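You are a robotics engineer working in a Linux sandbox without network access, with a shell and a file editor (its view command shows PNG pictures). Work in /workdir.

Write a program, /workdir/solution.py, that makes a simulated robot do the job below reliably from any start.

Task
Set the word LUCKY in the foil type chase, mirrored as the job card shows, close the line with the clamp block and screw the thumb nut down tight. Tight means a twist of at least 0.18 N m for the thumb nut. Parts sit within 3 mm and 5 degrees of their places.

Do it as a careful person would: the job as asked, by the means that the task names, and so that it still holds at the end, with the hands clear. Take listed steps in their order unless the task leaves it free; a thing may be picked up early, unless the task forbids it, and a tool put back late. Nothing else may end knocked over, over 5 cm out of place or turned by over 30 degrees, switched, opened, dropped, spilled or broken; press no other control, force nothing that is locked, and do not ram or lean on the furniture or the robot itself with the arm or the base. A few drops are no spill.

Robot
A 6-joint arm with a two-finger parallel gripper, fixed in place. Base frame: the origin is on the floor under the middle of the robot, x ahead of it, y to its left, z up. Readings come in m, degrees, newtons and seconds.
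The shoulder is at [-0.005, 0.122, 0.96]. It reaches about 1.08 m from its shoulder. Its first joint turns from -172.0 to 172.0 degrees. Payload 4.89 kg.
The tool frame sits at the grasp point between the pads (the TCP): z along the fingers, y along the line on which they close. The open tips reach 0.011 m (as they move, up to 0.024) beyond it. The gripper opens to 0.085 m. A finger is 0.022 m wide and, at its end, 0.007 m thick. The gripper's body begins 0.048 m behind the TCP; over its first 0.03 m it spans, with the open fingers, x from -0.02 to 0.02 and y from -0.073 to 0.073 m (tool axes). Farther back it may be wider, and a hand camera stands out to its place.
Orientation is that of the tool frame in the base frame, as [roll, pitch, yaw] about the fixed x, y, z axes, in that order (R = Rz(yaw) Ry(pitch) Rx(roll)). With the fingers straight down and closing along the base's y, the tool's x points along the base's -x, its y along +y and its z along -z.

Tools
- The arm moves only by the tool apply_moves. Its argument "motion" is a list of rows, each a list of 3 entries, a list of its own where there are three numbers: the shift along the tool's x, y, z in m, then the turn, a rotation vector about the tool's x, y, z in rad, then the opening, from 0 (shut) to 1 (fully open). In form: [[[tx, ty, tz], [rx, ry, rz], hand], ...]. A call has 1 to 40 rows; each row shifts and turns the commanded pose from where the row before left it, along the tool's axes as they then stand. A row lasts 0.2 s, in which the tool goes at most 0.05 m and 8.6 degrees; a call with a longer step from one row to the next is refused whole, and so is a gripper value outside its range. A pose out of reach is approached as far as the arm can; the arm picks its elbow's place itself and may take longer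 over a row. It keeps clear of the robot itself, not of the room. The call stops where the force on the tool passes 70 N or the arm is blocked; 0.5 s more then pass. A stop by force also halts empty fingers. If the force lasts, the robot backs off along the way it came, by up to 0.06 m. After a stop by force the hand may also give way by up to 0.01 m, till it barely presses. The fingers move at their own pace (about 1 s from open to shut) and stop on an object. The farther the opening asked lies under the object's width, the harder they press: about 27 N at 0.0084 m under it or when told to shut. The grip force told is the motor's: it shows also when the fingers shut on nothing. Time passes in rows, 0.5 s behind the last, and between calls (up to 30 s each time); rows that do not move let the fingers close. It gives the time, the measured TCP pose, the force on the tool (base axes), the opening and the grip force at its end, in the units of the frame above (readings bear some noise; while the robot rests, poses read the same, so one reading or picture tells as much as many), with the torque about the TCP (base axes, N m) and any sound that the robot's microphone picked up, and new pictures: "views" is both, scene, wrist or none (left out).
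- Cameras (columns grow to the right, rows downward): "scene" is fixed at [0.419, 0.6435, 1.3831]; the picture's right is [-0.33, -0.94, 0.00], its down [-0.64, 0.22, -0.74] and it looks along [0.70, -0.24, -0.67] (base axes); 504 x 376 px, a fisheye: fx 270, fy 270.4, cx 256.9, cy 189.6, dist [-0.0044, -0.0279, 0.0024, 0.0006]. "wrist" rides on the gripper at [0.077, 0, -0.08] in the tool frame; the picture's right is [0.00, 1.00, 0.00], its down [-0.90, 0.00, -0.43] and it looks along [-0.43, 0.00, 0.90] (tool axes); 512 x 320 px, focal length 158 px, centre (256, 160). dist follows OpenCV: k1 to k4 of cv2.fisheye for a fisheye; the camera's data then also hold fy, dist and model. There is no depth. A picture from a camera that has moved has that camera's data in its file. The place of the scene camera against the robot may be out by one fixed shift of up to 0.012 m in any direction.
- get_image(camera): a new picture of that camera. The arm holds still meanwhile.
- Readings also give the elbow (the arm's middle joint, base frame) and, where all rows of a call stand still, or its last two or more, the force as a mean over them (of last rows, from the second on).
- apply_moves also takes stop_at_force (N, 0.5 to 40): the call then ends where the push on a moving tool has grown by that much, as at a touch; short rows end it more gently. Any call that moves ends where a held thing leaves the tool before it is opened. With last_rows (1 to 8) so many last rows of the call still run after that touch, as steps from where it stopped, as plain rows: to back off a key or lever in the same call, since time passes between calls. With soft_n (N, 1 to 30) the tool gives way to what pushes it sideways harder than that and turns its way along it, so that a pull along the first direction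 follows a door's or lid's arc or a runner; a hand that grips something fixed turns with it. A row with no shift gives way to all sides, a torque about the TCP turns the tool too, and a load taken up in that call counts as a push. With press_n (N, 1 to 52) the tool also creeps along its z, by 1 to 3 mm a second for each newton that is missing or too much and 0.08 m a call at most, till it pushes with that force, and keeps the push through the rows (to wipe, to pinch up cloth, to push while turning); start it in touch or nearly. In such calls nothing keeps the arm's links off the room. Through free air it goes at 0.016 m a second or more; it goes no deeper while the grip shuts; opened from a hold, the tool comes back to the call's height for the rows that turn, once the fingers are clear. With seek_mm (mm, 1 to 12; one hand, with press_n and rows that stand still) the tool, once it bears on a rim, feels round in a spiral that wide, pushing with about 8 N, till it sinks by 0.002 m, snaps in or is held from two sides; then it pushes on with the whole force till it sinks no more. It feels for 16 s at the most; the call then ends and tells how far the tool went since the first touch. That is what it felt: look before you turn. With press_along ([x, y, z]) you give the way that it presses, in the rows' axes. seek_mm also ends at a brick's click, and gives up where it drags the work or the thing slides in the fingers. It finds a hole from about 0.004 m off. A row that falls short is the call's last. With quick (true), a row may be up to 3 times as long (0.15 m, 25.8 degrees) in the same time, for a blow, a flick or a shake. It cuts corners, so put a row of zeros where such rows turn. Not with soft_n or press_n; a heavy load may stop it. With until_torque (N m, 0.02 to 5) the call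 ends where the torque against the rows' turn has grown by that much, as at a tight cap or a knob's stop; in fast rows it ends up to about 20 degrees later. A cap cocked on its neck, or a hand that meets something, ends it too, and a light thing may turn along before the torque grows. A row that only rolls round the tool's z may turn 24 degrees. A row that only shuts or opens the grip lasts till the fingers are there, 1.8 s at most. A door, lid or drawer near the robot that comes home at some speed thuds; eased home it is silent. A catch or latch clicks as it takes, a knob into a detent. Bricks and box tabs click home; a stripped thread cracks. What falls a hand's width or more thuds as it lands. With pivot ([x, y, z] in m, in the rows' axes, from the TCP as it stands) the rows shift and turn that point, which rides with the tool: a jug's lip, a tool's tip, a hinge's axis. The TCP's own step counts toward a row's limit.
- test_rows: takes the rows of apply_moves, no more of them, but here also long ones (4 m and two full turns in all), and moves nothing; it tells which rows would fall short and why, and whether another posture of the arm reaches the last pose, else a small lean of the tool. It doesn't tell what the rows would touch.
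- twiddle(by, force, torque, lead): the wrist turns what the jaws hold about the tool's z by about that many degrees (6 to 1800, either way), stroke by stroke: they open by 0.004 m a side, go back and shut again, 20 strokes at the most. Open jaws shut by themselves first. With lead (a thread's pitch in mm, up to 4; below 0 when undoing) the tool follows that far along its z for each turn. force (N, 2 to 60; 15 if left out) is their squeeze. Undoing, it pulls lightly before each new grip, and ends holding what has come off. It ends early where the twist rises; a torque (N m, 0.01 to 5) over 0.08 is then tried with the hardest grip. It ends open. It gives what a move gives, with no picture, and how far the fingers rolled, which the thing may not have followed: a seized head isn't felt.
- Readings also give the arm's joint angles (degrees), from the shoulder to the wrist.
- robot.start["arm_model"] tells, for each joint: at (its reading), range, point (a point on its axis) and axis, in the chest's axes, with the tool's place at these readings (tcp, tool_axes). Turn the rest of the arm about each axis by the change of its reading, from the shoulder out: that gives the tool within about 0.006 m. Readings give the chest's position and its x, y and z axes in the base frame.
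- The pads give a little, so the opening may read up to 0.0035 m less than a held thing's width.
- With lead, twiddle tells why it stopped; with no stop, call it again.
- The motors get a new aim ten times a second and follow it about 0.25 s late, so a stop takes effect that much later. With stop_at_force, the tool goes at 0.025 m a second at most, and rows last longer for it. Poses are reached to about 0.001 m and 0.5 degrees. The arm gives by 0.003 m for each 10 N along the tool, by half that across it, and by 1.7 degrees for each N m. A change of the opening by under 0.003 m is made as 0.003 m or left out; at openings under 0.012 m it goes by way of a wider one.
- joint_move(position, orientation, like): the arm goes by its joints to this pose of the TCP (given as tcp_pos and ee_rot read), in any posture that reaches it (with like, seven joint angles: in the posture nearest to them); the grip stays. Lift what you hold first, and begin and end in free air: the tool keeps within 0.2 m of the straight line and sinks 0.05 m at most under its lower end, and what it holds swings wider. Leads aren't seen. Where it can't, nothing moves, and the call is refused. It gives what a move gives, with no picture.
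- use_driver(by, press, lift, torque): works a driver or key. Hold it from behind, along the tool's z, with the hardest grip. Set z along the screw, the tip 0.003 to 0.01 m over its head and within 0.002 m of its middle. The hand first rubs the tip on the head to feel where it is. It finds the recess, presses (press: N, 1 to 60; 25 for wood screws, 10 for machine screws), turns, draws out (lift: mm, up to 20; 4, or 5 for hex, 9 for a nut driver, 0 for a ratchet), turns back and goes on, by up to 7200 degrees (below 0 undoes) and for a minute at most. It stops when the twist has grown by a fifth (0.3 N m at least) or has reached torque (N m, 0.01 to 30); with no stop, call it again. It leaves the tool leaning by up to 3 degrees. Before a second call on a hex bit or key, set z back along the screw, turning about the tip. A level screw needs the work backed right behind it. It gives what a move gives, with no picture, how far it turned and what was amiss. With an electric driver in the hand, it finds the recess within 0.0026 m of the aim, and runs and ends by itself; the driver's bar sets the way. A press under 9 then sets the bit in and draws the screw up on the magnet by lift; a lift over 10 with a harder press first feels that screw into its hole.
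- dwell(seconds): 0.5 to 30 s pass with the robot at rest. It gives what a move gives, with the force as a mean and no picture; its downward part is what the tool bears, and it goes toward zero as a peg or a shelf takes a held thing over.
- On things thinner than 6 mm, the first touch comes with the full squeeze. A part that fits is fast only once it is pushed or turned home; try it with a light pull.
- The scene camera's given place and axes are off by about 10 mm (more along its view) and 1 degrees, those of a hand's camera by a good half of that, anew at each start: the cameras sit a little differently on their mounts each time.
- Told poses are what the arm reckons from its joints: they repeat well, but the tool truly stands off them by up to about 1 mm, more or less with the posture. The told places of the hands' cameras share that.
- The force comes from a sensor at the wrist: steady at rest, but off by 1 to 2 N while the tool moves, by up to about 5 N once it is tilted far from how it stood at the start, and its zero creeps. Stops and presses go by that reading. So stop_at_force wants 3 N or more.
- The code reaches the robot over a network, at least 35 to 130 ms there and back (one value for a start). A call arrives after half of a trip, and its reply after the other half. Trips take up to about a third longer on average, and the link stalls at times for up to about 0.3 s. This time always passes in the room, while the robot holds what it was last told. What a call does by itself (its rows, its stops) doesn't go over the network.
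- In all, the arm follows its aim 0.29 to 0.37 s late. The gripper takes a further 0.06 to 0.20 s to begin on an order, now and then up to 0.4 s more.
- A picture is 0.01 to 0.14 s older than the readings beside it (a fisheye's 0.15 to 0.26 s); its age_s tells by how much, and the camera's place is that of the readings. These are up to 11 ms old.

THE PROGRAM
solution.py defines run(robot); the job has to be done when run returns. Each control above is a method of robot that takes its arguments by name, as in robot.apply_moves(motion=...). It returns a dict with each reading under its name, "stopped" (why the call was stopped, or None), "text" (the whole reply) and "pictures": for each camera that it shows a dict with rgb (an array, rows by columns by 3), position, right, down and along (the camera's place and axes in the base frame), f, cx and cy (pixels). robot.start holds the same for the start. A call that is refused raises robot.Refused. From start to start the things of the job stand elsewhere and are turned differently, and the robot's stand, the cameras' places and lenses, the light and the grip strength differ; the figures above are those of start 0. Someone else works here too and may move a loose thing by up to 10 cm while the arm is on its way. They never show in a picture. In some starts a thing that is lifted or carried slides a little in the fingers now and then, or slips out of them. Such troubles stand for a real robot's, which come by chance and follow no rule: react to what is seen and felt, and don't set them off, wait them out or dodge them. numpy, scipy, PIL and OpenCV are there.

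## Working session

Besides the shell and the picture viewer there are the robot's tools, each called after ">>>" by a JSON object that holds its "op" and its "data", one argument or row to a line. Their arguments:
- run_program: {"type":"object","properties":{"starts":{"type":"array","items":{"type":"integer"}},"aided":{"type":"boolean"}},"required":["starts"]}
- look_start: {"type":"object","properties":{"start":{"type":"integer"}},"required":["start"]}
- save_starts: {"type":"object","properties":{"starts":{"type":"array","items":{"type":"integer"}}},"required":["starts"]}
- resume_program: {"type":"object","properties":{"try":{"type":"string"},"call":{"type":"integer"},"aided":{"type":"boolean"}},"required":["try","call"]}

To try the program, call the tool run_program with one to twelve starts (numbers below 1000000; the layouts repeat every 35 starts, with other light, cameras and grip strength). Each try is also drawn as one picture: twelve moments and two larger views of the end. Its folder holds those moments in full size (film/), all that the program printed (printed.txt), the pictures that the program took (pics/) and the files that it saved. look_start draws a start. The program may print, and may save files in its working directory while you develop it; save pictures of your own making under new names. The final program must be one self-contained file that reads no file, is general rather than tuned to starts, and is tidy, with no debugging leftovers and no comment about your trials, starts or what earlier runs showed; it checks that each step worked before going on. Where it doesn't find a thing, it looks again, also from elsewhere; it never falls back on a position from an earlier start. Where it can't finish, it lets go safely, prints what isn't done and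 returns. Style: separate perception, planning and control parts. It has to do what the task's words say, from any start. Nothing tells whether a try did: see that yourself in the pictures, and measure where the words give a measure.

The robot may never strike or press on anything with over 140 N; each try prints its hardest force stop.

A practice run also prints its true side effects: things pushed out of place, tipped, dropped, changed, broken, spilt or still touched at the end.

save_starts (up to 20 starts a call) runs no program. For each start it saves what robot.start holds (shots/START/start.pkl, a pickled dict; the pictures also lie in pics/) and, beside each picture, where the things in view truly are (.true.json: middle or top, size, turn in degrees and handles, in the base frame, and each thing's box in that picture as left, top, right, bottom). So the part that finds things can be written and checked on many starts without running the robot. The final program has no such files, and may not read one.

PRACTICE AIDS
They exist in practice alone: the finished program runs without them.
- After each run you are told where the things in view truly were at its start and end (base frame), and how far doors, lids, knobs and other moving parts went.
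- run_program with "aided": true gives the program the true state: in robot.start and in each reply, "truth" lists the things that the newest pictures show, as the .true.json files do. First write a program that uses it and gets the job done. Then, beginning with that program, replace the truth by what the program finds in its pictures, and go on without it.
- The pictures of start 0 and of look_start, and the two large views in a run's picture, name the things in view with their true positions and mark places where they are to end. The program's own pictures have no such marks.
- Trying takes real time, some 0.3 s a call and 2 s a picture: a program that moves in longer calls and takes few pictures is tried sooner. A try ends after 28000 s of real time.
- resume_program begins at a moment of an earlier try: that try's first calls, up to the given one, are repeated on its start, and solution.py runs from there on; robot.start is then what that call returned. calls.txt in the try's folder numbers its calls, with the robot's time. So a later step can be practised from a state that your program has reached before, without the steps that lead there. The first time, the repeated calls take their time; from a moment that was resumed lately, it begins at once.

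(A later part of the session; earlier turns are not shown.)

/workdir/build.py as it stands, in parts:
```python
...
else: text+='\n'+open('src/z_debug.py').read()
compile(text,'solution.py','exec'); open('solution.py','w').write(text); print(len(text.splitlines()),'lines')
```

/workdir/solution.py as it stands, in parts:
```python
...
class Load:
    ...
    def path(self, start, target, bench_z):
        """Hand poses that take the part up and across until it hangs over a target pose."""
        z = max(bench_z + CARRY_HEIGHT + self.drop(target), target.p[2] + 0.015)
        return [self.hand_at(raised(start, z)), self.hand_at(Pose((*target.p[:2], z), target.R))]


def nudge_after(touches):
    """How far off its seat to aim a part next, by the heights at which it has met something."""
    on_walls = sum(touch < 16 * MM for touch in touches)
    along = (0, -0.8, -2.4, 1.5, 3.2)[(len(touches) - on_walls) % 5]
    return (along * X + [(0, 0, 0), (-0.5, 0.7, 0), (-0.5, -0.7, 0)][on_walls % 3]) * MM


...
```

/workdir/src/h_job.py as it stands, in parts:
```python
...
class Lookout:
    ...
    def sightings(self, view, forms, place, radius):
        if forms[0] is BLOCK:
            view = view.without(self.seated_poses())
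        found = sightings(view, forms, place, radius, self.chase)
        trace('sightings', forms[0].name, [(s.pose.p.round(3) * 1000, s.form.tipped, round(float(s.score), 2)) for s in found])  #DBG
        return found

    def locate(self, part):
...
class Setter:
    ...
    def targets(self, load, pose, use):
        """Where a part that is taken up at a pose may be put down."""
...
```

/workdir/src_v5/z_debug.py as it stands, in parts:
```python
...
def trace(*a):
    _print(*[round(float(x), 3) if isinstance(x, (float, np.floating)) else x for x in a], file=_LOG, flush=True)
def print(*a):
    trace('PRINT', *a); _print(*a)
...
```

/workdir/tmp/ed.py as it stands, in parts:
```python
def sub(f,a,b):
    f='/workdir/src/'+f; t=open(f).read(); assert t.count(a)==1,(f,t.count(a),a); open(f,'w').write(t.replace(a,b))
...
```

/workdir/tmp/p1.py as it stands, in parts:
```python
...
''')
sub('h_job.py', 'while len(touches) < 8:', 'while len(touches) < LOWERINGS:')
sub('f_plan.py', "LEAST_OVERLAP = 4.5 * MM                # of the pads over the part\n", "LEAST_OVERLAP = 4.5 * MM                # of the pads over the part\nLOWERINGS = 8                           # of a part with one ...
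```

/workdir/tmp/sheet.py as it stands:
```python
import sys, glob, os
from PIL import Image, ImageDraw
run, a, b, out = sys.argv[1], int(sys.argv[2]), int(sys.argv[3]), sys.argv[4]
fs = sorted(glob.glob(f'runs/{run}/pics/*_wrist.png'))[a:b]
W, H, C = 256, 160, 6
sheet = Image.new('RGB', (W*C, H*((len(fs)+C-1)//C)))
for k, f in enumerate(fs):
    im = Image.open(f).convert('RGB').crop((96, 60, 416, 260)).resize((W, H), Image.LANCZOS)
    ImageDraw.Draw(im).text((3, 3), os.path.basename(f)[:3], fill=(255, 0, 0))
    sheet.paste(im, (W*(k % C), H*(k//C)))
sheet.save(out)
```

```bash
cd /workdir && cat > tmp/p2.py <<'EOF'
import sys; sys.path.insert(0,'tmp')
from ed import sub
sub('h_job.py', '''        found = sightings(view, forms, place, radius, self.chase)
        trace('sightings', forms[0].name, [(s.pose.p.round(3) * 1000, s.form.tipped, round(float(s.score), 2)) for s in found])  #DBG
        return found
''', '''        return sightings(view, forms, place, radius, self.chase)
''')
EOF
python tmp/p2.py && cat >> src/z_debug.py <<'EOF'


_sightings = sightings
def sightings(view, forms, *a, **k):
    found = _sightings(view, forms, *a, **k)
    trace('sightings', forms[0].name, [(s.pose.p.round(3) * 1000, s.form.tipped, round(float(s.score), 2)) for s in found])
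    return found
EOF
sed -i "s/^compile(text/import re; text=re.sub(r'\\\\n{4,}','\\\\n\\\\n\\\\n',text)\ncompile(text/" build.py && cat build.py && python build.py final && diff tmp/final_036.py solution.py; python - <<'EOF'
import solution as s
for t in ([],[.0245],[.0245]*7,[.009],[.009,.0245],[.0245,.009,.009],[.009]*7,[0.001]*3): print([round(x*1e3,1) for x in t], s.nudge_after(t)*1e3)
EOF
grep -n "#DBG" src/h_job.py | wc -l; python -m pyflakes solution.py 2>&1 | head; awk 'length>100' solution.py | wc -l
# look for other leftovers of the form "x = ...; return x" or assigned-and-used-once names
python - <<'EOF'
import ast
t=ast.parse(open('/workdir/solution.py').read())
for f in ast.walk(t):
    if isinstance(f,ast.FunctionDef):
        st=[n.id for n in ast.walk(f) if isinstance(n,ast.Name) and isinstance(n.ctx,ast.Store)]
        ld=[n.id for n in ast.walk(f) if isinstance(n,ast.Name) and isinstance(n.ctx,ast.Load)]
        un=[n for n in set(st) if n not in ld and n!='_']+[a.arg for a in f.args.args if a.arg not in ld and a.arg!='self']
        if un: print(f.name,'unused',un)
        b=f.body
        if len(b)>1 and isinstance(b[-1],ast.Return) and isinstance(b[-1].value,ast.Name) and isinstance(b[-2],ast.Assign) and getattr(b[-2].targets[0],'id','')==b[-1].value.id: print(f.name,'assign-return')
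EOF
```

```text
import sys, glob
mode=sys.argv[1]; extra=sys.argv[2:]
files=sorted(glob.glob('src/[a-y]_*.py'))+extra
text='\n'.join(open(f).read() for f in files)
if mode=='final': text=''.join(l for l in text.splitlines(True) if not l.rstrip().endswith('#DBG'))
else: text+='\n'+open('src/z_debug.py').read()
import re; text=re.sub(r'\n{4,}','\n\n\n',text)
compile(text,'solution.py','exec'); open('solution.py','w').write(text); print(len(text.splitlines()),'lines')
1796 lines
200d199
< 
398d396
< 
586d583
< 
987a985
> LOWERINGS = 8                           # of a part with one hold
1232,1235c1230,1237
<     """How far off its seat to aim a part next, by the heights at which it has met something."""
<     on_walls = sum(touch < 16 * MM for touch in touches)
<     along = (0, -0.8, -2.4, 1.5, 3.2)[(len(touches) - on_walls) % 5]
<     return (along * X + [(0, 0, 0), (-0.5, 0.7, 0), (-0.5, -0.7, 0)][on_walls % 3]) * MM
---
>     """How far off its seat to aim a part next, by the heights at which it has met something.
> 
>     The search runs along the channel until the part gets down to the walls, and then across it.
>     """
>     high = len(list(itertools.takewhile(lambda touch: touch > 16 * MM, touches)))
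>     along = (0, -0.8, -2.4, 1.5, 3.2, -1.6, 0.7, 2.3)[high]
>     across = ((0, 0), (-0.5, 0.7), (-0.5, -0.7), (0, 0), (-1.2, 0), (0, -0.4), (0, 0.4), (0.8, 0))
>     return (along * X + (*across[len(touches) - high], 0)) * MM
1462,1463c1464
<         found = sightings(view, forms, place, radius, self.chase)
<         return found
---
>         return sightings(view, forms, place, radius, self.chase)
1696c1697
<         while len(touches) < 8:
---
>         while len(touches) < LOWERINGS:
[] [0. 0. 0.]
[24.5] [-0.8  0.   0. ]
[24.5, 24.5, 24.5, 24.5, 24.5, 24.5, 24.5] [2.3 0.  0. ]
[9.0] [-0.5  0.7  0. ]
[9.0, 24.5] [-0.5 -0.7  0. ]
[24.5, 9.0, 9.0] [-1.3 -0.7  0. ]
[9.0, 9.0, 9.0, 9.0, 9.0, 9.0, 9.0] [0.8 0.  0. ]
[1.0, 1.0, 1.0] [0. 0. 0.]
18
python3.13: No module named pyflakes
0
```

>>> {"op": "run_program", "data": {
  "starts": [4038,4039,4040,4041,4042,4043,4044,4045,4046,4047,4048]
}}

```text
start 4038: the program ran to its end; ended at 377 s after 152 calls; force stops 0; side effects: none; picture: runs/038_start4038/film.png
truly, at the start (base frame, m): letter y type middle [0.81, 0.105, 0.872], turned -133.0 degrees; letter k type middle [0.934, 0.142, 0.872], turned -133.0 degrees; letter c type middle [0.887, 0.186, 0.872], turned -133.0 degrees; letter u type middle [0.764, 0.149, 0.872], turned -133.0 degrees; letter l type middle [0.857, 0.061, 0.872], turned -133.0 degrees; clamp block middle [0.489, -0.1, 0.859], turned 158.0 degrees; thumb nut middle [0.583, -0.124, 0.858], turned -31.0 degrees; type chase middle [0.658, -0.014, 0.87], turned -135.0 degrees; letter v type middle [0.841, 0.23, 0.872], turned -133.0 degrees; type board middle [0.849, 0.145, 0.855], turned -133.0 degrees; job card middle [0.743, -0.114, 0.875], turned -137.0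 degrees
truly, at the end (base frame, m): letter y type middle [0.708, 0.036, 0.878], turned -135.0 degrees; letter k type middle [0.693, 0.021, 0.878], turned -135.0 degrees; letter c type middle [0.679, 0.007, 0.878], turned -135.0 degrees; letter u type middle [0.664, -0.007, 0.878], turned -135.0 degrees; letter l type middle [0.651, -0.02, 0.878], turned -135.0 degrees; clamp block middle [0.625, -0.046, 0.875], turned -135.0 degrees; thumb nut middle [0.616, -0.055, 0.893], turned -157.0 degrees; type chase middle [0.657, -0.014, 0.87], turned -135.0 degrees; job card middle [0.743, -0.114, 0.875], turned -137.0 degrees; star bow middle [0.877, -0.127, 0.862], turned 45.0 degrees; gift box middle [0.757, -0.332, 0.878], turned -135.0 degrees; type board middle [0.849, 0.145, 0.855], turned -133.0 degrees; letter t type middle [0.895, 0.101, 0.872], turned -133.0 degrees; star bow middle [0.94, -0.191, 0.862], turned 45.0 degrees; jewel case lid middle [1.025, -0.064, 0.889], turned to -0.0 degrees (shut 0.0, open 98.0); jewel case middle [1.025, -0.064, 0.864], turned -135.0 degrees
truly, parts that move: jewel case lid turns from 0 (shut) to 98 (open) degrees: -0 at the start, -0 to -0 on the way, -0 at the end; ring case lid turns from 0 (shut) to 98 (open) degrees: -0 at the start, -0 to -0 on the way, -0 at the end
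Done: the word is set, the line closed and the nut tight.

start 4039: the program ran to its end; ended at 482 s after 172 calls; force stops 0; side effects: none; picture: runs/038_start4039/film.png
truly, at the start (base frame, m): letter y type middle [0.8, 0.194, 0.872], turned -132.0 degrees; letter k type middle [0.923, 0.234, 0.872], turned -132.0 degrees; letter c type middle [0.875, 0.277, 0.872], turned -132.0 degrees; letter u type middle [0.753, 0.237, 0.872], turned -132.0 degrees; letter l type middle [0.848, 0.151, 0.872], turned -132.0 degrees; clamp block middle [0.536, -0.1, 0.859], turned 68.0 degrees; thumb nut middle [0.513, 0.009, 0.858], turned 73.0 degrees; type chase middle [0.658, 0.056, 0.87], turned -135.0 degrees
truly, at the end (base frame, m): letter y type middle [0.708, 0.106, 0.878], turned -135.0 degrees; letter k type middle [0.693, 0.091, 0.878], turned -135.0 degrees; letter c type middle [0.678, 0.077, 0.878], turned -135.0 degrees; letter u type middle [0.664, 0.064, 0.878], turned -135.0 degrees; letter l type middle [0.651, 0.05, 0.878], turned -135.0 degrees; clamp block middle [0.625, 0.024, 0.875], turned -135.0 degrees; thumb nut middle [0.616, 0.015, 0.893], turned -119.0 degrees; type chase middle [0.657, 0.056, 0.87], turned -135.0 degrees; job card middle [0.747, -0.03, 0.875], turned -140.0 degrees; star bow middle [0.877, -0.057, 0.862], turned 45.0 degrees; gift box middle [0.757, -0.262, 0.878], turned -135.0 degrees; type board middle [0.838, 0.235, 0.855], turned -132.0 degrees; letter t type middle [0.885, 0.193, 0.872], turned -132.0 degrees; star bow middle [0.94, -0.12, 0.862], turned 45.0 degrees; gift box lid middle [0.658, -0.361, 0.86], turned -135.0 degrees; jewel case lid middle [1.025, 0.007, 0.889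], turned to -0.0 degrees (shut 0.0, open 98.0)
truly, parts that move: jewel case lid turns from 0 (shut) to 98 (open) degrees: -0 at the start, -0 to -0 on the way, -0 at the end; ring case lid turns from 0 (shut) to 98 (open) degrees: -0 at the start, -0 to -0 on the way, -0 at the end; ribbon winder reel table turns from 0 (shut) to 360 (open) degrees: 0 at the start, 0 to 0 on the way, 0 at the end
Done: the word is set, the line closed and the nut tight.

start 4040: the program ran to its end; ended at 690 s after 267 calls; force stops 0; side effects: none; picture: runs/038_start4040/film.png
truly, at the start (base frame, m): letter y type middle [0.647, -0.377, 0.872], turned 159.0 degrees; letter c type middle [0.752, -0.417, 0.872], turned 159.0 degrees; letter u type middle [0.67, -0.317, 0.872], turned 159.0 degrees; letter l type middle [0.625, -0.437, 0.872], turned 159.0 degrees; clamp block middle [0.261, -0.306, 0.859], turned 87.0 degrees; thumb nut middle [0.477, -0.299, 0.858], turned -105.0 degrees; type chase middle [0.455, -0.375, 0.87], turned 180.0 degrees; job card middle [0.413, -0.497, 0.875], turned 177.0 degrees
truly, at the end (base frame, m): letter y type middle [0.526, -0.375, 0.878], turned 180.0 degrees; letter k type middle [0.504, -0.375, 0.878], turned 180.0 degrees; letter c type middle [0.484, -0.375, 0.878], turned 180.0 degrees; letter u type middle [0.465, -0.375, 0.878], turned 180.0 degrees; letter l type middle [0.446, -0.374, 0.878], turned 180.0 degrees; clamp block middle [0.409, -0.374, 0.875], turned 180.0 degrees; thumb nut middle [0.397, -0.374, 0.893], turned -7.0 degrees; type chase middle [0.455, -0.374, 0.87], turned 180.0 degrees; job card middle [0.413, -0.497, 0.875], turned 177.0 degrees; star bow middle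 [0.53, -0.61, 0.862], turned 0.0 degrees; letter t type middle [0.677, -0.457, 0.872], turned 159.0 degrees; gift box middle [0.3, -0.67, 0.878], turned 180.0 degrees; type board middle [0.7, -0.397, 0.855], turned 159.0 degrees; star bow middle [0.53, -0.7, 0.862], turned 0.0 degrees; letter v type middle [0.775, -0.357, 0.872], turned 159.0 degrees; gift box lid middle [0.16, -0.67, 0.86], turned 180.0 degrees
truly, parts that move: jewel case lid turns from 0 (shut) to 98 (open) degrees: -0 at the start, -0 to -0 on the way, -0 at the end; ring case lid turns from 0 (shut) to 98 (open) degrees: -0 at the start, -0 to -0 on the way, -0 at the end
Done: the word is set, the line closed and the nut tight.

start 4041: the program ran to its end; ended at 432 s after 160 calls; force stops 0; side effects: none; picture: runs/038_start4041/film.png
truly, at the start (base frame, m): letter y type middle [0.786, 0.251, 0.872], turned -174.0 degrees; letter k type middle [0.904, 0.199, 0.872], turned -174.0 degrees; letter c type middle [0.898, 0.263, 0.872], turned -174.0 degrees; letter u type middle [0.78, 0.315, 0.872], turned -174.0 degrees; letter l type middle [0.793, 0.188, 0.872], turned -174.0 degrees; clamp block middle [0.496, -0.005, 0.859], turned -166.0 degrees; thumb nut middle [0.556, -0.128, 0.858], turned -64.0 degrees
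truly, at the end (base frame, m): letter y type middle [0.673, 0.142, 0.878], turned -135.0 degrees; letter k type middle [0.657, 0.127, 0.878], turned -135.0 degrees; letter c type middle [0.643, 0.113, 0.878], turned -135.0 degrees; letter u type middle [0.629, 0.099, 0.878], turned -135.0 degrees; letter l type middle [0.616, 0.086, 0.878], turned -135.0 degrees; clamp block middle [0.59, 0.06, 0.875], turned -135.0 degrees; thumb nut middle [0.581, 0.051, 0.893], turned 128.0 degrees; type chase middle [0.622, 0.092, 0.87], turned -135.0 degrees; job card middle [0.679, -0.011, 0.875], turned -134.0 degrees; star bow middle [0.841, -0.021, 0.862], turned 45.0 degrees; letter t type middle [0.849, 0.194, 0.872], turned -174.0 degrees; gift box middle [0.721, -0.226, 0.878], turned -135.0 degrees; type board middle [0.842, 0.257, 0.855], turned -174.0 degrees; star bow middle [0.905, -0.085, 0.862], turned 45.0 degrees; gift box lid middle [0.622, -0.325, 0.86], turned -135.0 degrees; jewel case lid middle [0.99, 0.042, 0.889], turned to -0.0 degrees (shut 0.0, open 98.0)
truly, parts that move: jewel case lid turns from 0 (shut) to 98 (open) degrees: -0 at the start, -0 to -0 on the way, -0 at the end; ring case lid turns from 0 (shut) to 98 (open) degrees: -0 at the start, -0 to -0 on the way, -0 at the end; ribbon winder reel table turns from 0 (shut) to 360 (open) degrees: 0 at the start, 0 to 0 on the way, 0 at the end
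Done: the word is set, the line closed and the nut tight.

start 4042: the program ran to its end; ended at 422 s after 161 calls; force stops 0; side effects: none; picture: runs/038_start4042/film.png
truly, at the start (base frame, m): letter y type middle [0.761, 0.212, 0.872], turned -141.0 degrees; letter k type middle [0.888, 0.232, 0.872], turned -141.0 degrees; letter c type middle [0.848, 0.282, 0.872], turned -141.0 degrees; letter u type middle [0.721, 0.262, 0.872], turned -141.0 degrees; letter l type middle [0.801, 0.162, 0.872], turned -141.0 degrees; clamp block middle [0.374, -0.095, 0.859], turned 156.0 degrees; thumb nut middle [0.468, 0.057, 0.858], turned 101.0 degrees
truly, at the end (base frame, m): letter y type middle [0.673, 0.142, 0.878], turned -135.0 degrees; letter k type middle [0.657, 0.127, 0.878], turned -135.0 degrees; letter c type middle [0.643, 0.113, 0.878], turned -135.0 degrees; letter u type middle [0.629, 0.099, 0.878], turned -135.0 degrees; letter l type middle [0.616, 0.086, 0.878], turned -135.0 degrees; clamp block middle [0.59, 0.06, 0.875], turned -135.0 degrees; thumb nut middle [0.581, 0.051, 0.893], turned 150.0 degrees; type chase middle [0.622, 0.092, 0.87], turned -135.0 degrees; job card middle [0.689, -0.02, 0.875], turned -140.0 degrees; star bow middle [0.841, -0.021, 0.862], turned 45.0 degrees; letter t type middle [0.845, 0.197, 0.872], turned -141.0 degrees; type board middle [0.804, 0.247, 0.855], turned -141.0 degrees; gift box middle [0.721, -0.226, 0.878], turned -135.0 degrees; star bow middle [0.905, -0.085, 0.862], turned 45.0 degrees; letter v type middle [0.808, 0.332, 0.872], turned -141.0 degrees; gift box lid middle [0.622, -0.325, 0.86], turned -135.0 degrees
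truly, parts that move: jewel case lid turns from 0 (shut) to 98 (open) degrees: -0 at the start, -0 to -0 on the way, -0 at the end; ring case lid turns from 0 (shut) to 98 (open) degrees: -0 at the start, -0 to -0 on the way, -0 at the end; ribbon winder reel table turns from 0 (shut) to 360 (open) degrees: 0 at the start, 0 to 0 on the way, 0 at the end
Done: the word is set, the line closed and the nut tight.

start 4043: the program ran to its end; ended at 469 s after 175 calls; force stops 0; side effects: none; picture: runs/038_start4043/film.png
truly, at the start (base frame, m): letter y type middle [0.744, 0.131, 0.872], turned -104.0 degrees; letter k type middle [0.834, 0.223, 0.872], turned -104.0 degrees; letter c type middle [0.772, 0.239, 0.872], turned -104.0 degrees; letter u type middle [0.682, 0.147, 0.872], turned -104.0 degrees; letter l type middle [0.806, 0.115, 0.872], turned -104.0 degrees; clamp block middle [0.376, -0.091, 0.859], turned -80.0 degrees; thumb nut middle [0.47, -0.159, 0.858], turned -12.0 degrees; type chase middle [0.552, 0.021, 0.87], turned -135.0 degrees; letter v type middle [0.71, 0.255, 0.872], turned -104.0 degrees; type board middle [0.758, 0.185, 0.855], turned -104.0 degrees; letter t type middle [0.82, 0.169, 0.872], turned -104.0 degrees; job card middle [0.626, -0.081, 0.875], turned -135.0 degrees
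truly, at the end (base frame, m): letter y type middle [0.602, 0.071, 0.878], turned -135.0 degrees; letter k type middle [0.586, 0.056, 0.878], turned -135.0 degrees; letter c type middle [0.572, 0.042, 0.878], turned -135.0 degrees; letter u type middle [0.558, 0.028, 0.878], turned -135.0 degrees; letter l type middle [0.545, 0.016, 0.878], turned -135.0 degrees; clamp block middle [0.519, -0.011, 0.875], turned -135.0 degrees; thumb nut middle [0.51, -0.02, 0.893], turned 63.0 degrees; type chase middle [0.551, 0.021, 0.87], turned -135.0 degrees; job card middle [0.626, -0.081, 0.875], turned -135.0 degrees; star bow middle [0.771, -0.092, 0.862], turned 45.0 degrees; gift box middle [0.65, -0.297, 0.878], turned -135.0 degrees; type board middle [0.758, 0.185, 0.855], turned -104.0 degrees; letter v type middle [0.71, 0.255, 0.872], turned -104.0 degrees; star bow middle [0.834, -0.156, 0.862], turned 45.0 degrees; gift box lid middle [0.551, -0.396, 0.86], turned -135.0 degrees; jewel case lid middle [0.919, -0.028, 0.889], turned to -0.0 degrees (shut 0.0, open 98.0)
truly, parts that move: jewel case lid turns from 0 (shut) to 98 (open) degrees: -0 at the start, -0 to -0 on the way, -0 at the end; ring case lid turns from 0 (shut) to 98 (open) degrees: -0 at the start, -0 to -0 on the way, -0 at the end; ribbon winder reel table turns from 0 (shut) to 360 (open) degrees: 0 at the start, 0 to 0 on the way, 0 at the end
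Done: the word is set, the line closed and the nut tight.

start 4044: the program ran to its end; ended at 502 s after 184 calls; force stops 0; side effects: none; picture: runs/038_start4044/film.png
truly, at the start (base frame, m): letter y type middle [0.811, 0.248, 0.872], turned -143.0 degrees; letter k type middle [0.939, 0.264, 0.872], turned -143.0 degrees; letter c type middle [0.901, 0.315, 0.872], turned -143.0 degrees; letter u type middle [0.773, 0.299, 0.872], turned -143.0 degrees; letter l type middle [0.85, 0.197, 0.872], turned -143.0 degrees; clamp block middle [0.527, -0.045, 0.859], turned -176.0 degrees; thumb nut middle [0.477, -0.001, 0.858], turned 143.0 degrees
truly, at the end (base frame, m): letter y type middle [0.708, 0.177, 0.878], turned -135.0 degrees; letter k type middle [0.693, 0.162, 0.878], turned -135.0 degrees; letter c type middle [0.678, 0.148, 0.878], turned -135.0 degrees; letter u type middle [0.665, 0.134, 0.878], turned -135.0 degrees; letter l type middle [0.652, 0.121, 0.878], turned -135.0 degrees; clamp block middle [0.626, 0.094, 0.875], turned -135.0 degrees; thumb nut middle [0.617, 0.086, 0.893], turned -177.0 degrees; type chase middle [0.658, 0.127, 0.87], turned -135.0 degrees; letter t type middle [0.895, 0.23, 0.872], turned -143.0 degrees; type board middle [0.856, 0.281, 0.855], turned -143.0 degrees; job card middle [0.739, 0.028, 0.875], turned -139.0 degrees; letter v type middle [0.863, 0.366, 0.872], turned -143.0 degrees; star bow middle [0.877, 0.014, 0.862], turned 45.0 degrees; jewel case lid middle [1.025, 0.078, 0.889], turned to -0.0 degrees (shut 0.0, open 98.0); jewel case middle [1.025, 0.078, 0.864], turned -135.0 degrees; star bow middle [0.94, -0.05, 0.862], turned 45.0 degrees
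truly, parts that move: jewel case lid turns from 0 (shut) to 98 (open) degrees: -0 at the start, -0 to -0 on the way, -0 at the end; ring case lid turns from 0 (shut) to 98 (open) degrees: -0 at the start, -0 to -0 on the way, -0 at the end; ribbon winder reel table turns from 0 (shut) to 360 (open) degrees: 0 at the start, 0 to 0 on the way, 0 at the end
Done: the word is set, the line closed and the nut tight.

start 4045: the program ran to its end; ended at 492 s after 181 calls; force stops 0; side effects: none; picture: runs/038_start4045/film.png
truly, at the start (base frame, m): letter y type middle [0.743, 0.172, 0.872], turned -148.0 degrees; letter k type middle [0.872, 0.178, 0.872], turned -148.0 degrees; letter c type middle [0.838, 0.232, 0.872], turned -148.0 degrees; letter u type middle [0.709, 0.226, 0.872], turned -148.0 degrees; letter l type middle [0.778, 0.118, 0.872], turned -148.0 degrees; clamp block middle [0.46, -0.024, 0.859], turned -71.0 degrees; thumb nut middle [0.48, 0.077, 0.858], turned -153.0 degrees; type chase middle [0.587, 0.057, 0.87], turned -135.0 degrees; type board middle [0.791, 0.202, 0.855], turned -148.0 degrees; letter v type middle [0.804, 0.286, 0.872], turned -148.0 degrees; letter t type middle [0.825, 0.148, 0.872], turned -148.0 degrees; job card middle [0.647, -0.066, 0.875], turned -134.0 degrees
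truly, at the end (base frame, m): letter y type middle [0.637, 0.107, 0.878], turned -135.0 degrees; letter k type middle [0.622, 0.092, 0.878], turned -135.0 degrees; letter c type middle [0.608, 0.077, 0.878], turned -135.0 degrees; letter u type middle [0.594, 0.064, 0.878], turned -135.0 degrees; letter l type middle [0.581, 0.051, 0.878], turned -135.0 degrees; clamp block middle [0.554, 0.025, 0.875], turned -135.0 degrees; thumb nut middle [0.545, 0.016, 0.893], turned -27.0 degrees; type chase middle [0.587, 0.057, 0.87], turned -135.0 degrees; letter t type middle [0.825, 0.148, 0.872], turned -148.0 degrees; type board middle [0.791, 0.202, 0.855], turned -148.0 degrees; job card middle [0.647, -0.066, 0.875], turned -134.0 degrees; letter v type middle [0.804, 0.286, 0.872], turned -148.0 degrees; star bow middle [0.806, -0.057, 0.862], turned 45.0 degrees; jewel case lid middle [0.955, 0.007, 0.889], turned to -0.0 degrees (shut 0.0, open 98.0); jewel case middle [0.955, 0.007, 0.864], turned -135.0 degrees; star bow middle [0.87, -0.12, 0.862], turned 45.0 degrees
truly, parts that move: jewel case lid turns from 0 (shut) to 98 (open) degrees: -0 at the start, -0 to -0 on the way, -0 at the end; ring case lid turns from 0 (shut) to 98 (open) degrees: -0 at the start, -0 to -0 on the way, -0 at the end; ribbon winder reel table turns from 0 (shut) to 360 (open) degrees: 0 at the start, 0 to 0 on the way, 0 at the end
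Done: the word is set, the line closed and the nut tight.

start 4046: the program ran to its end; ended at 809 s after 354 calls; force stops 0; side effects: none; picture: runs/038_start4046/film.png
truly, at the start (base frame, m): letter y type middle [0.865, 0.167, 0.872], turned -124.0 degrees; letter k type middle [0.98, 0.224, 0.872], turned -124.0 degrees; letter c type middle [0.927, 0.26, 0.872], turned -124.0 degrees; letter u type middle [0.812, 0.202, 0.872], turned -124.0 degrees; letter l type middle [0.918, 0.131, 0.872], turned -124.0 degrees; clamp block middle [0.653, -0.181, 0.859], turned 57.0 degrees; thumb nut middle [0.546, -0.112, 0.858], turned 110.0 degrees
truly, at the end (base frame, m): letter y type middle [0.779, 0.106, 0.878], turned -135.0 degrees; letter k type middle [0.763, 0.091, 0.878], turned -135.0 degrees; letter c type middle [0.749, 0.077, 0.878], turned -135.0 degrees; letter u type middle [0.735, 0.063, 0.878], turned -135.0 degrees; letter l type middle [0.722, 0.051, 0.878], turned -135.0 degrees; clamp block middle [0.696, 0.024, 0.875], turned -135.0 degrees; thumb nut middle [0.687, 0.015, 0.893], turned -60.0 degrees; type chase middle [0.728, 0.056, 0.87], turned -135.0 degrees; letter t type middle [0.949, 0.177, 0.872], turned -124.0 degrees; type board middle [0.896, 0.213, 0.855], turned -124.0 degrees; letter v type middle [0.874, 0.295, 0.872], turned -124.0 degrees; job card middle [0.792, -0.056, 0.875], turned -139.0 degrees; star bow middle [0.948, -0.057, 0.862], turned 45.0 degrees; jewel case lid middle [1.096, 0.007, 0.889], turned to -0.0 degrees (shut 0.0, open 98.0); jewel case middle [1.096, 0.007, 0.864], turned -135.0 degrees; star bow middle [1.011, -0.12, 0.862], turned 45.0 degrees
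truly, parts that move: jewel case lid turns from 0 (shut) to 98 (open) degrees: -0 at the start, -0 to -0 on the way, -0 at the end; ribbon winder reel table turns from 0 (shut) to 360 (open) degrees: 0 at the start, 0 to 0 on the way, 0 at the end
Done: the word is set, the line closed and the nut tight.

start 4047: the program ran to its end; ended at 645 s after 280 calls; force stops 0; side effects: none; picture: runs/038_start4047/film.png
truly, at the start (base frame, m): letter y type middle [0.851, 0.134, 0.872], turned -128.0 degrees; letter k type middle [0.97, 0.183, 0.872], turned -128.0 degrees; letter c type middle [0.92, 0.222, 0.872], turned -128.0 degrees; letter u type middle [0.8, 0.173, 0.872], turned -128.0 degrees; letter l type middle [0.901, 0.095, 0.872], turned -128.0 degrees; clamp block middle [0.58, -0.198, 0.859], turned -50.0 degrees; thumb nut middle [0.588, -0.074, 0.858], turned -1.0 degrees; job card middle [0.767, -0.081, 0.875], turned -135.0 degrees; type chase middle [0.693, 0.021, 0.87], turned -135.0 degrees; gift box lid middle [0.693, -0.396, 0.86], turned -135.0 degrees; gift box middle [0.792, -0.297, 0.878], turned -135.0 degrees
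truly, at the end (base frame, m): letter y type middle [0.743, 0.071, 0.878], turned -135.0 degrees; letter k type middle [0.728, 0.056, 0.878], turned -135.0 degrees; letter c type middle [0.714, 0.042, 0.878], turned -135.0 degrees; letter u type middle [0.7, 0.028, 0.878], turned -135.0 degrees; letter l type middle [0.687, 0.015, 0.878], turned -135.0 degrees; clamp block middle [0.66, -0.011, 0.875], turned -135.0 degrees; thumb nut middle [0.651, -0.02, 0.893], turned 119.0 degrees; type chase middle [0.693, 0.021, 0.87], turned -135.0 degrees; type board middle [0.885, 0.178, 0.855], turned -128.0 degrees; letter t type middle [0.936, 0.139, 0.872], turned -128.0 degrees; job card middle [0.767, -0.081, 0.875], turned -135.0 degrees; letter v type middle [0.869, 0.262, 0.872], turned -128.0 degrees; star bow middle [0.912, -0.092, 0.862], turned 45.0 degrees; jewel case lid middle [1.061, -0.029, 0.889], turned to -0.0 degrees (shut 0.0, open 98.0); jewel case middle [1.061, -0.029, 0.864], turned -135.0 degrees; star bow middle [0.976, -0.156, 0.862], turned 45.0 degrees
truly, parts that move: ribbon winder reel table turns from 0 (shut) to 360 (open) degrees: 0 at the start, 0 to 0 on the way, 0 at the end; jewel case lid turns from 0 (shut) to 98 (open) degrees: -0 at the start, -0 to -0 on the way, -0 at the end
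Done: the word is set, the line closed and the nut tight.

start 4048: the program ran to its end; ended at 436 s after 172 calls; force stops 0; side effects: none; picture: runs/038_start4048/film.png
truly, at the start (base frame, m): letter y type middle [0.791, 0.196, 0.872], turned -121.0 degrees; letter k type middle [0.904, 0.259, 0.872], turned -121.0 degrees; letter c type middle [0.849, 0.292, 0.872], turned -121.0 degrees; letter u type middle [0.736, 0.229, 0.872], turned -121.0 degrees; letter l type middle [0.846, 0.163, 0.872], turned -121.0 degrees; clamp block middle [0.487, 0.004, 0.859], turned 84.0 degrees; thumb nut middle [0.558, -0.187, 0.858], turned -51.0 degrees; type chase middle [0.622, 0.092, 0.87], turned -135.0 degrees; job card middle [0.685, -0.007, 0.875], turned -133.0 degrees; letter v type middle [0.794, 0.325, 0.872], turned -121.0 degrees; type board middle [0.82, 0.244, 0.855], turned -121.0 degrees; letter t type middle [0.875, 0.211, 0.872], turned -121.0 degrees; star bow middle [0.841, -0.021, 0.862], turned 45.0 degrees
truly, at the end (base frame, m): letter y type middle [0.673, 0.142, 0.878], turned -135.0 degrees; letter k type middle [0.657, 0.127, 0.878], turned -135.0 degrees; letter c type middle [0.643, 0.113, 0.878], turned -135.0 degrees; letter u type middle [0.629, 0.099, 0.878], turned -135.0 degrees; letter l type middle [0.616, 0.086, 0.878], turned -135.0 degrees; clamp block middle [0.59, 0.06, 0.875], turned -135.0 degrees; thumb nut middle [0.581, 0.051, 0.893], turned 3.0 degrees; type chase middle [0.622, 0.092, 0.87], turned -135.0 degrees; type board middle [0.82, 0.244, 0.855], turned -121.0 degrees; letter t type middle [0.875, 0.211, 0.872], turned -121.0 degrees; job card middle [0.685, -0.007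, 0.875], turned -133.0 degrees; letter v type middle [0.794, 0.325, 0.872], turned -121.0 degrees; star bow middle [0.841, -0.021, 0.862], turned 45.0 degrees; jewel case lid middle [0.99, 0.042, 0.889], turned to -0.0 degrees (shut 0.0, open 98.0); jewel case middle [0.99, 0.042, 0.864], turned -135.0 degrees; star bow middle [0.905, -0.085, 0.862], turned 45.0 degrees
truly, parts that move: jewel case lid turns from 0 (shut) to 98 (open) degrees: -0 at the start, -0 to -0 on the way, -0 at the end; ring case lid turns from 0 (shut) to 98 (open) degrees: -0 at the start, -0 to -0 on the way, -0 at the end; ribbon winder reel table turns from 0 (shut) to 360 (open) degrees: 0 at the start, 0 to 0 on the way, 0 at the end
Done: the word is set, the line closed and the nut tight.
```

```bash
cd /workdir && sed -i 's/W, H, C = 256, 160, 6/W, H, C = 192, 120, 8/' tmp/sheet.py && for s in runs/038_start*; do echo "$s pics: $(ls $s/pics/*.png | wc -l) twiddles: $(grep -c twiddle $s/calls.txt)"; done; for s in 4040 4046 4047; do python tmp/sheet.py 038_start$s 9 200 tmp/s$s.png; done
```

```text
runs/038_start4038 pics: 46 twiddles: 3
runs/038_start4039 pics: 54 twiddles: 3
runs/038_start4040 pics: 91 twiddles: 3
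runs/038_start4041 pics: 51 twiddles: 3
runs/038_start4042 pics: 52 twiddles: 3
runs/038_start4043 pics: 56 twiddles: 3
runs/038_start4044 pics: 59 twiddles: 3
runs/038_start4045 pics: 59 twiddles: 3
runs/038_start4046 pics: 116 twiddles: 3
runs/038_start4047 pics: 90 twiddles: 3
runs/038_start4048 pics: 53 twiddles: 3
```

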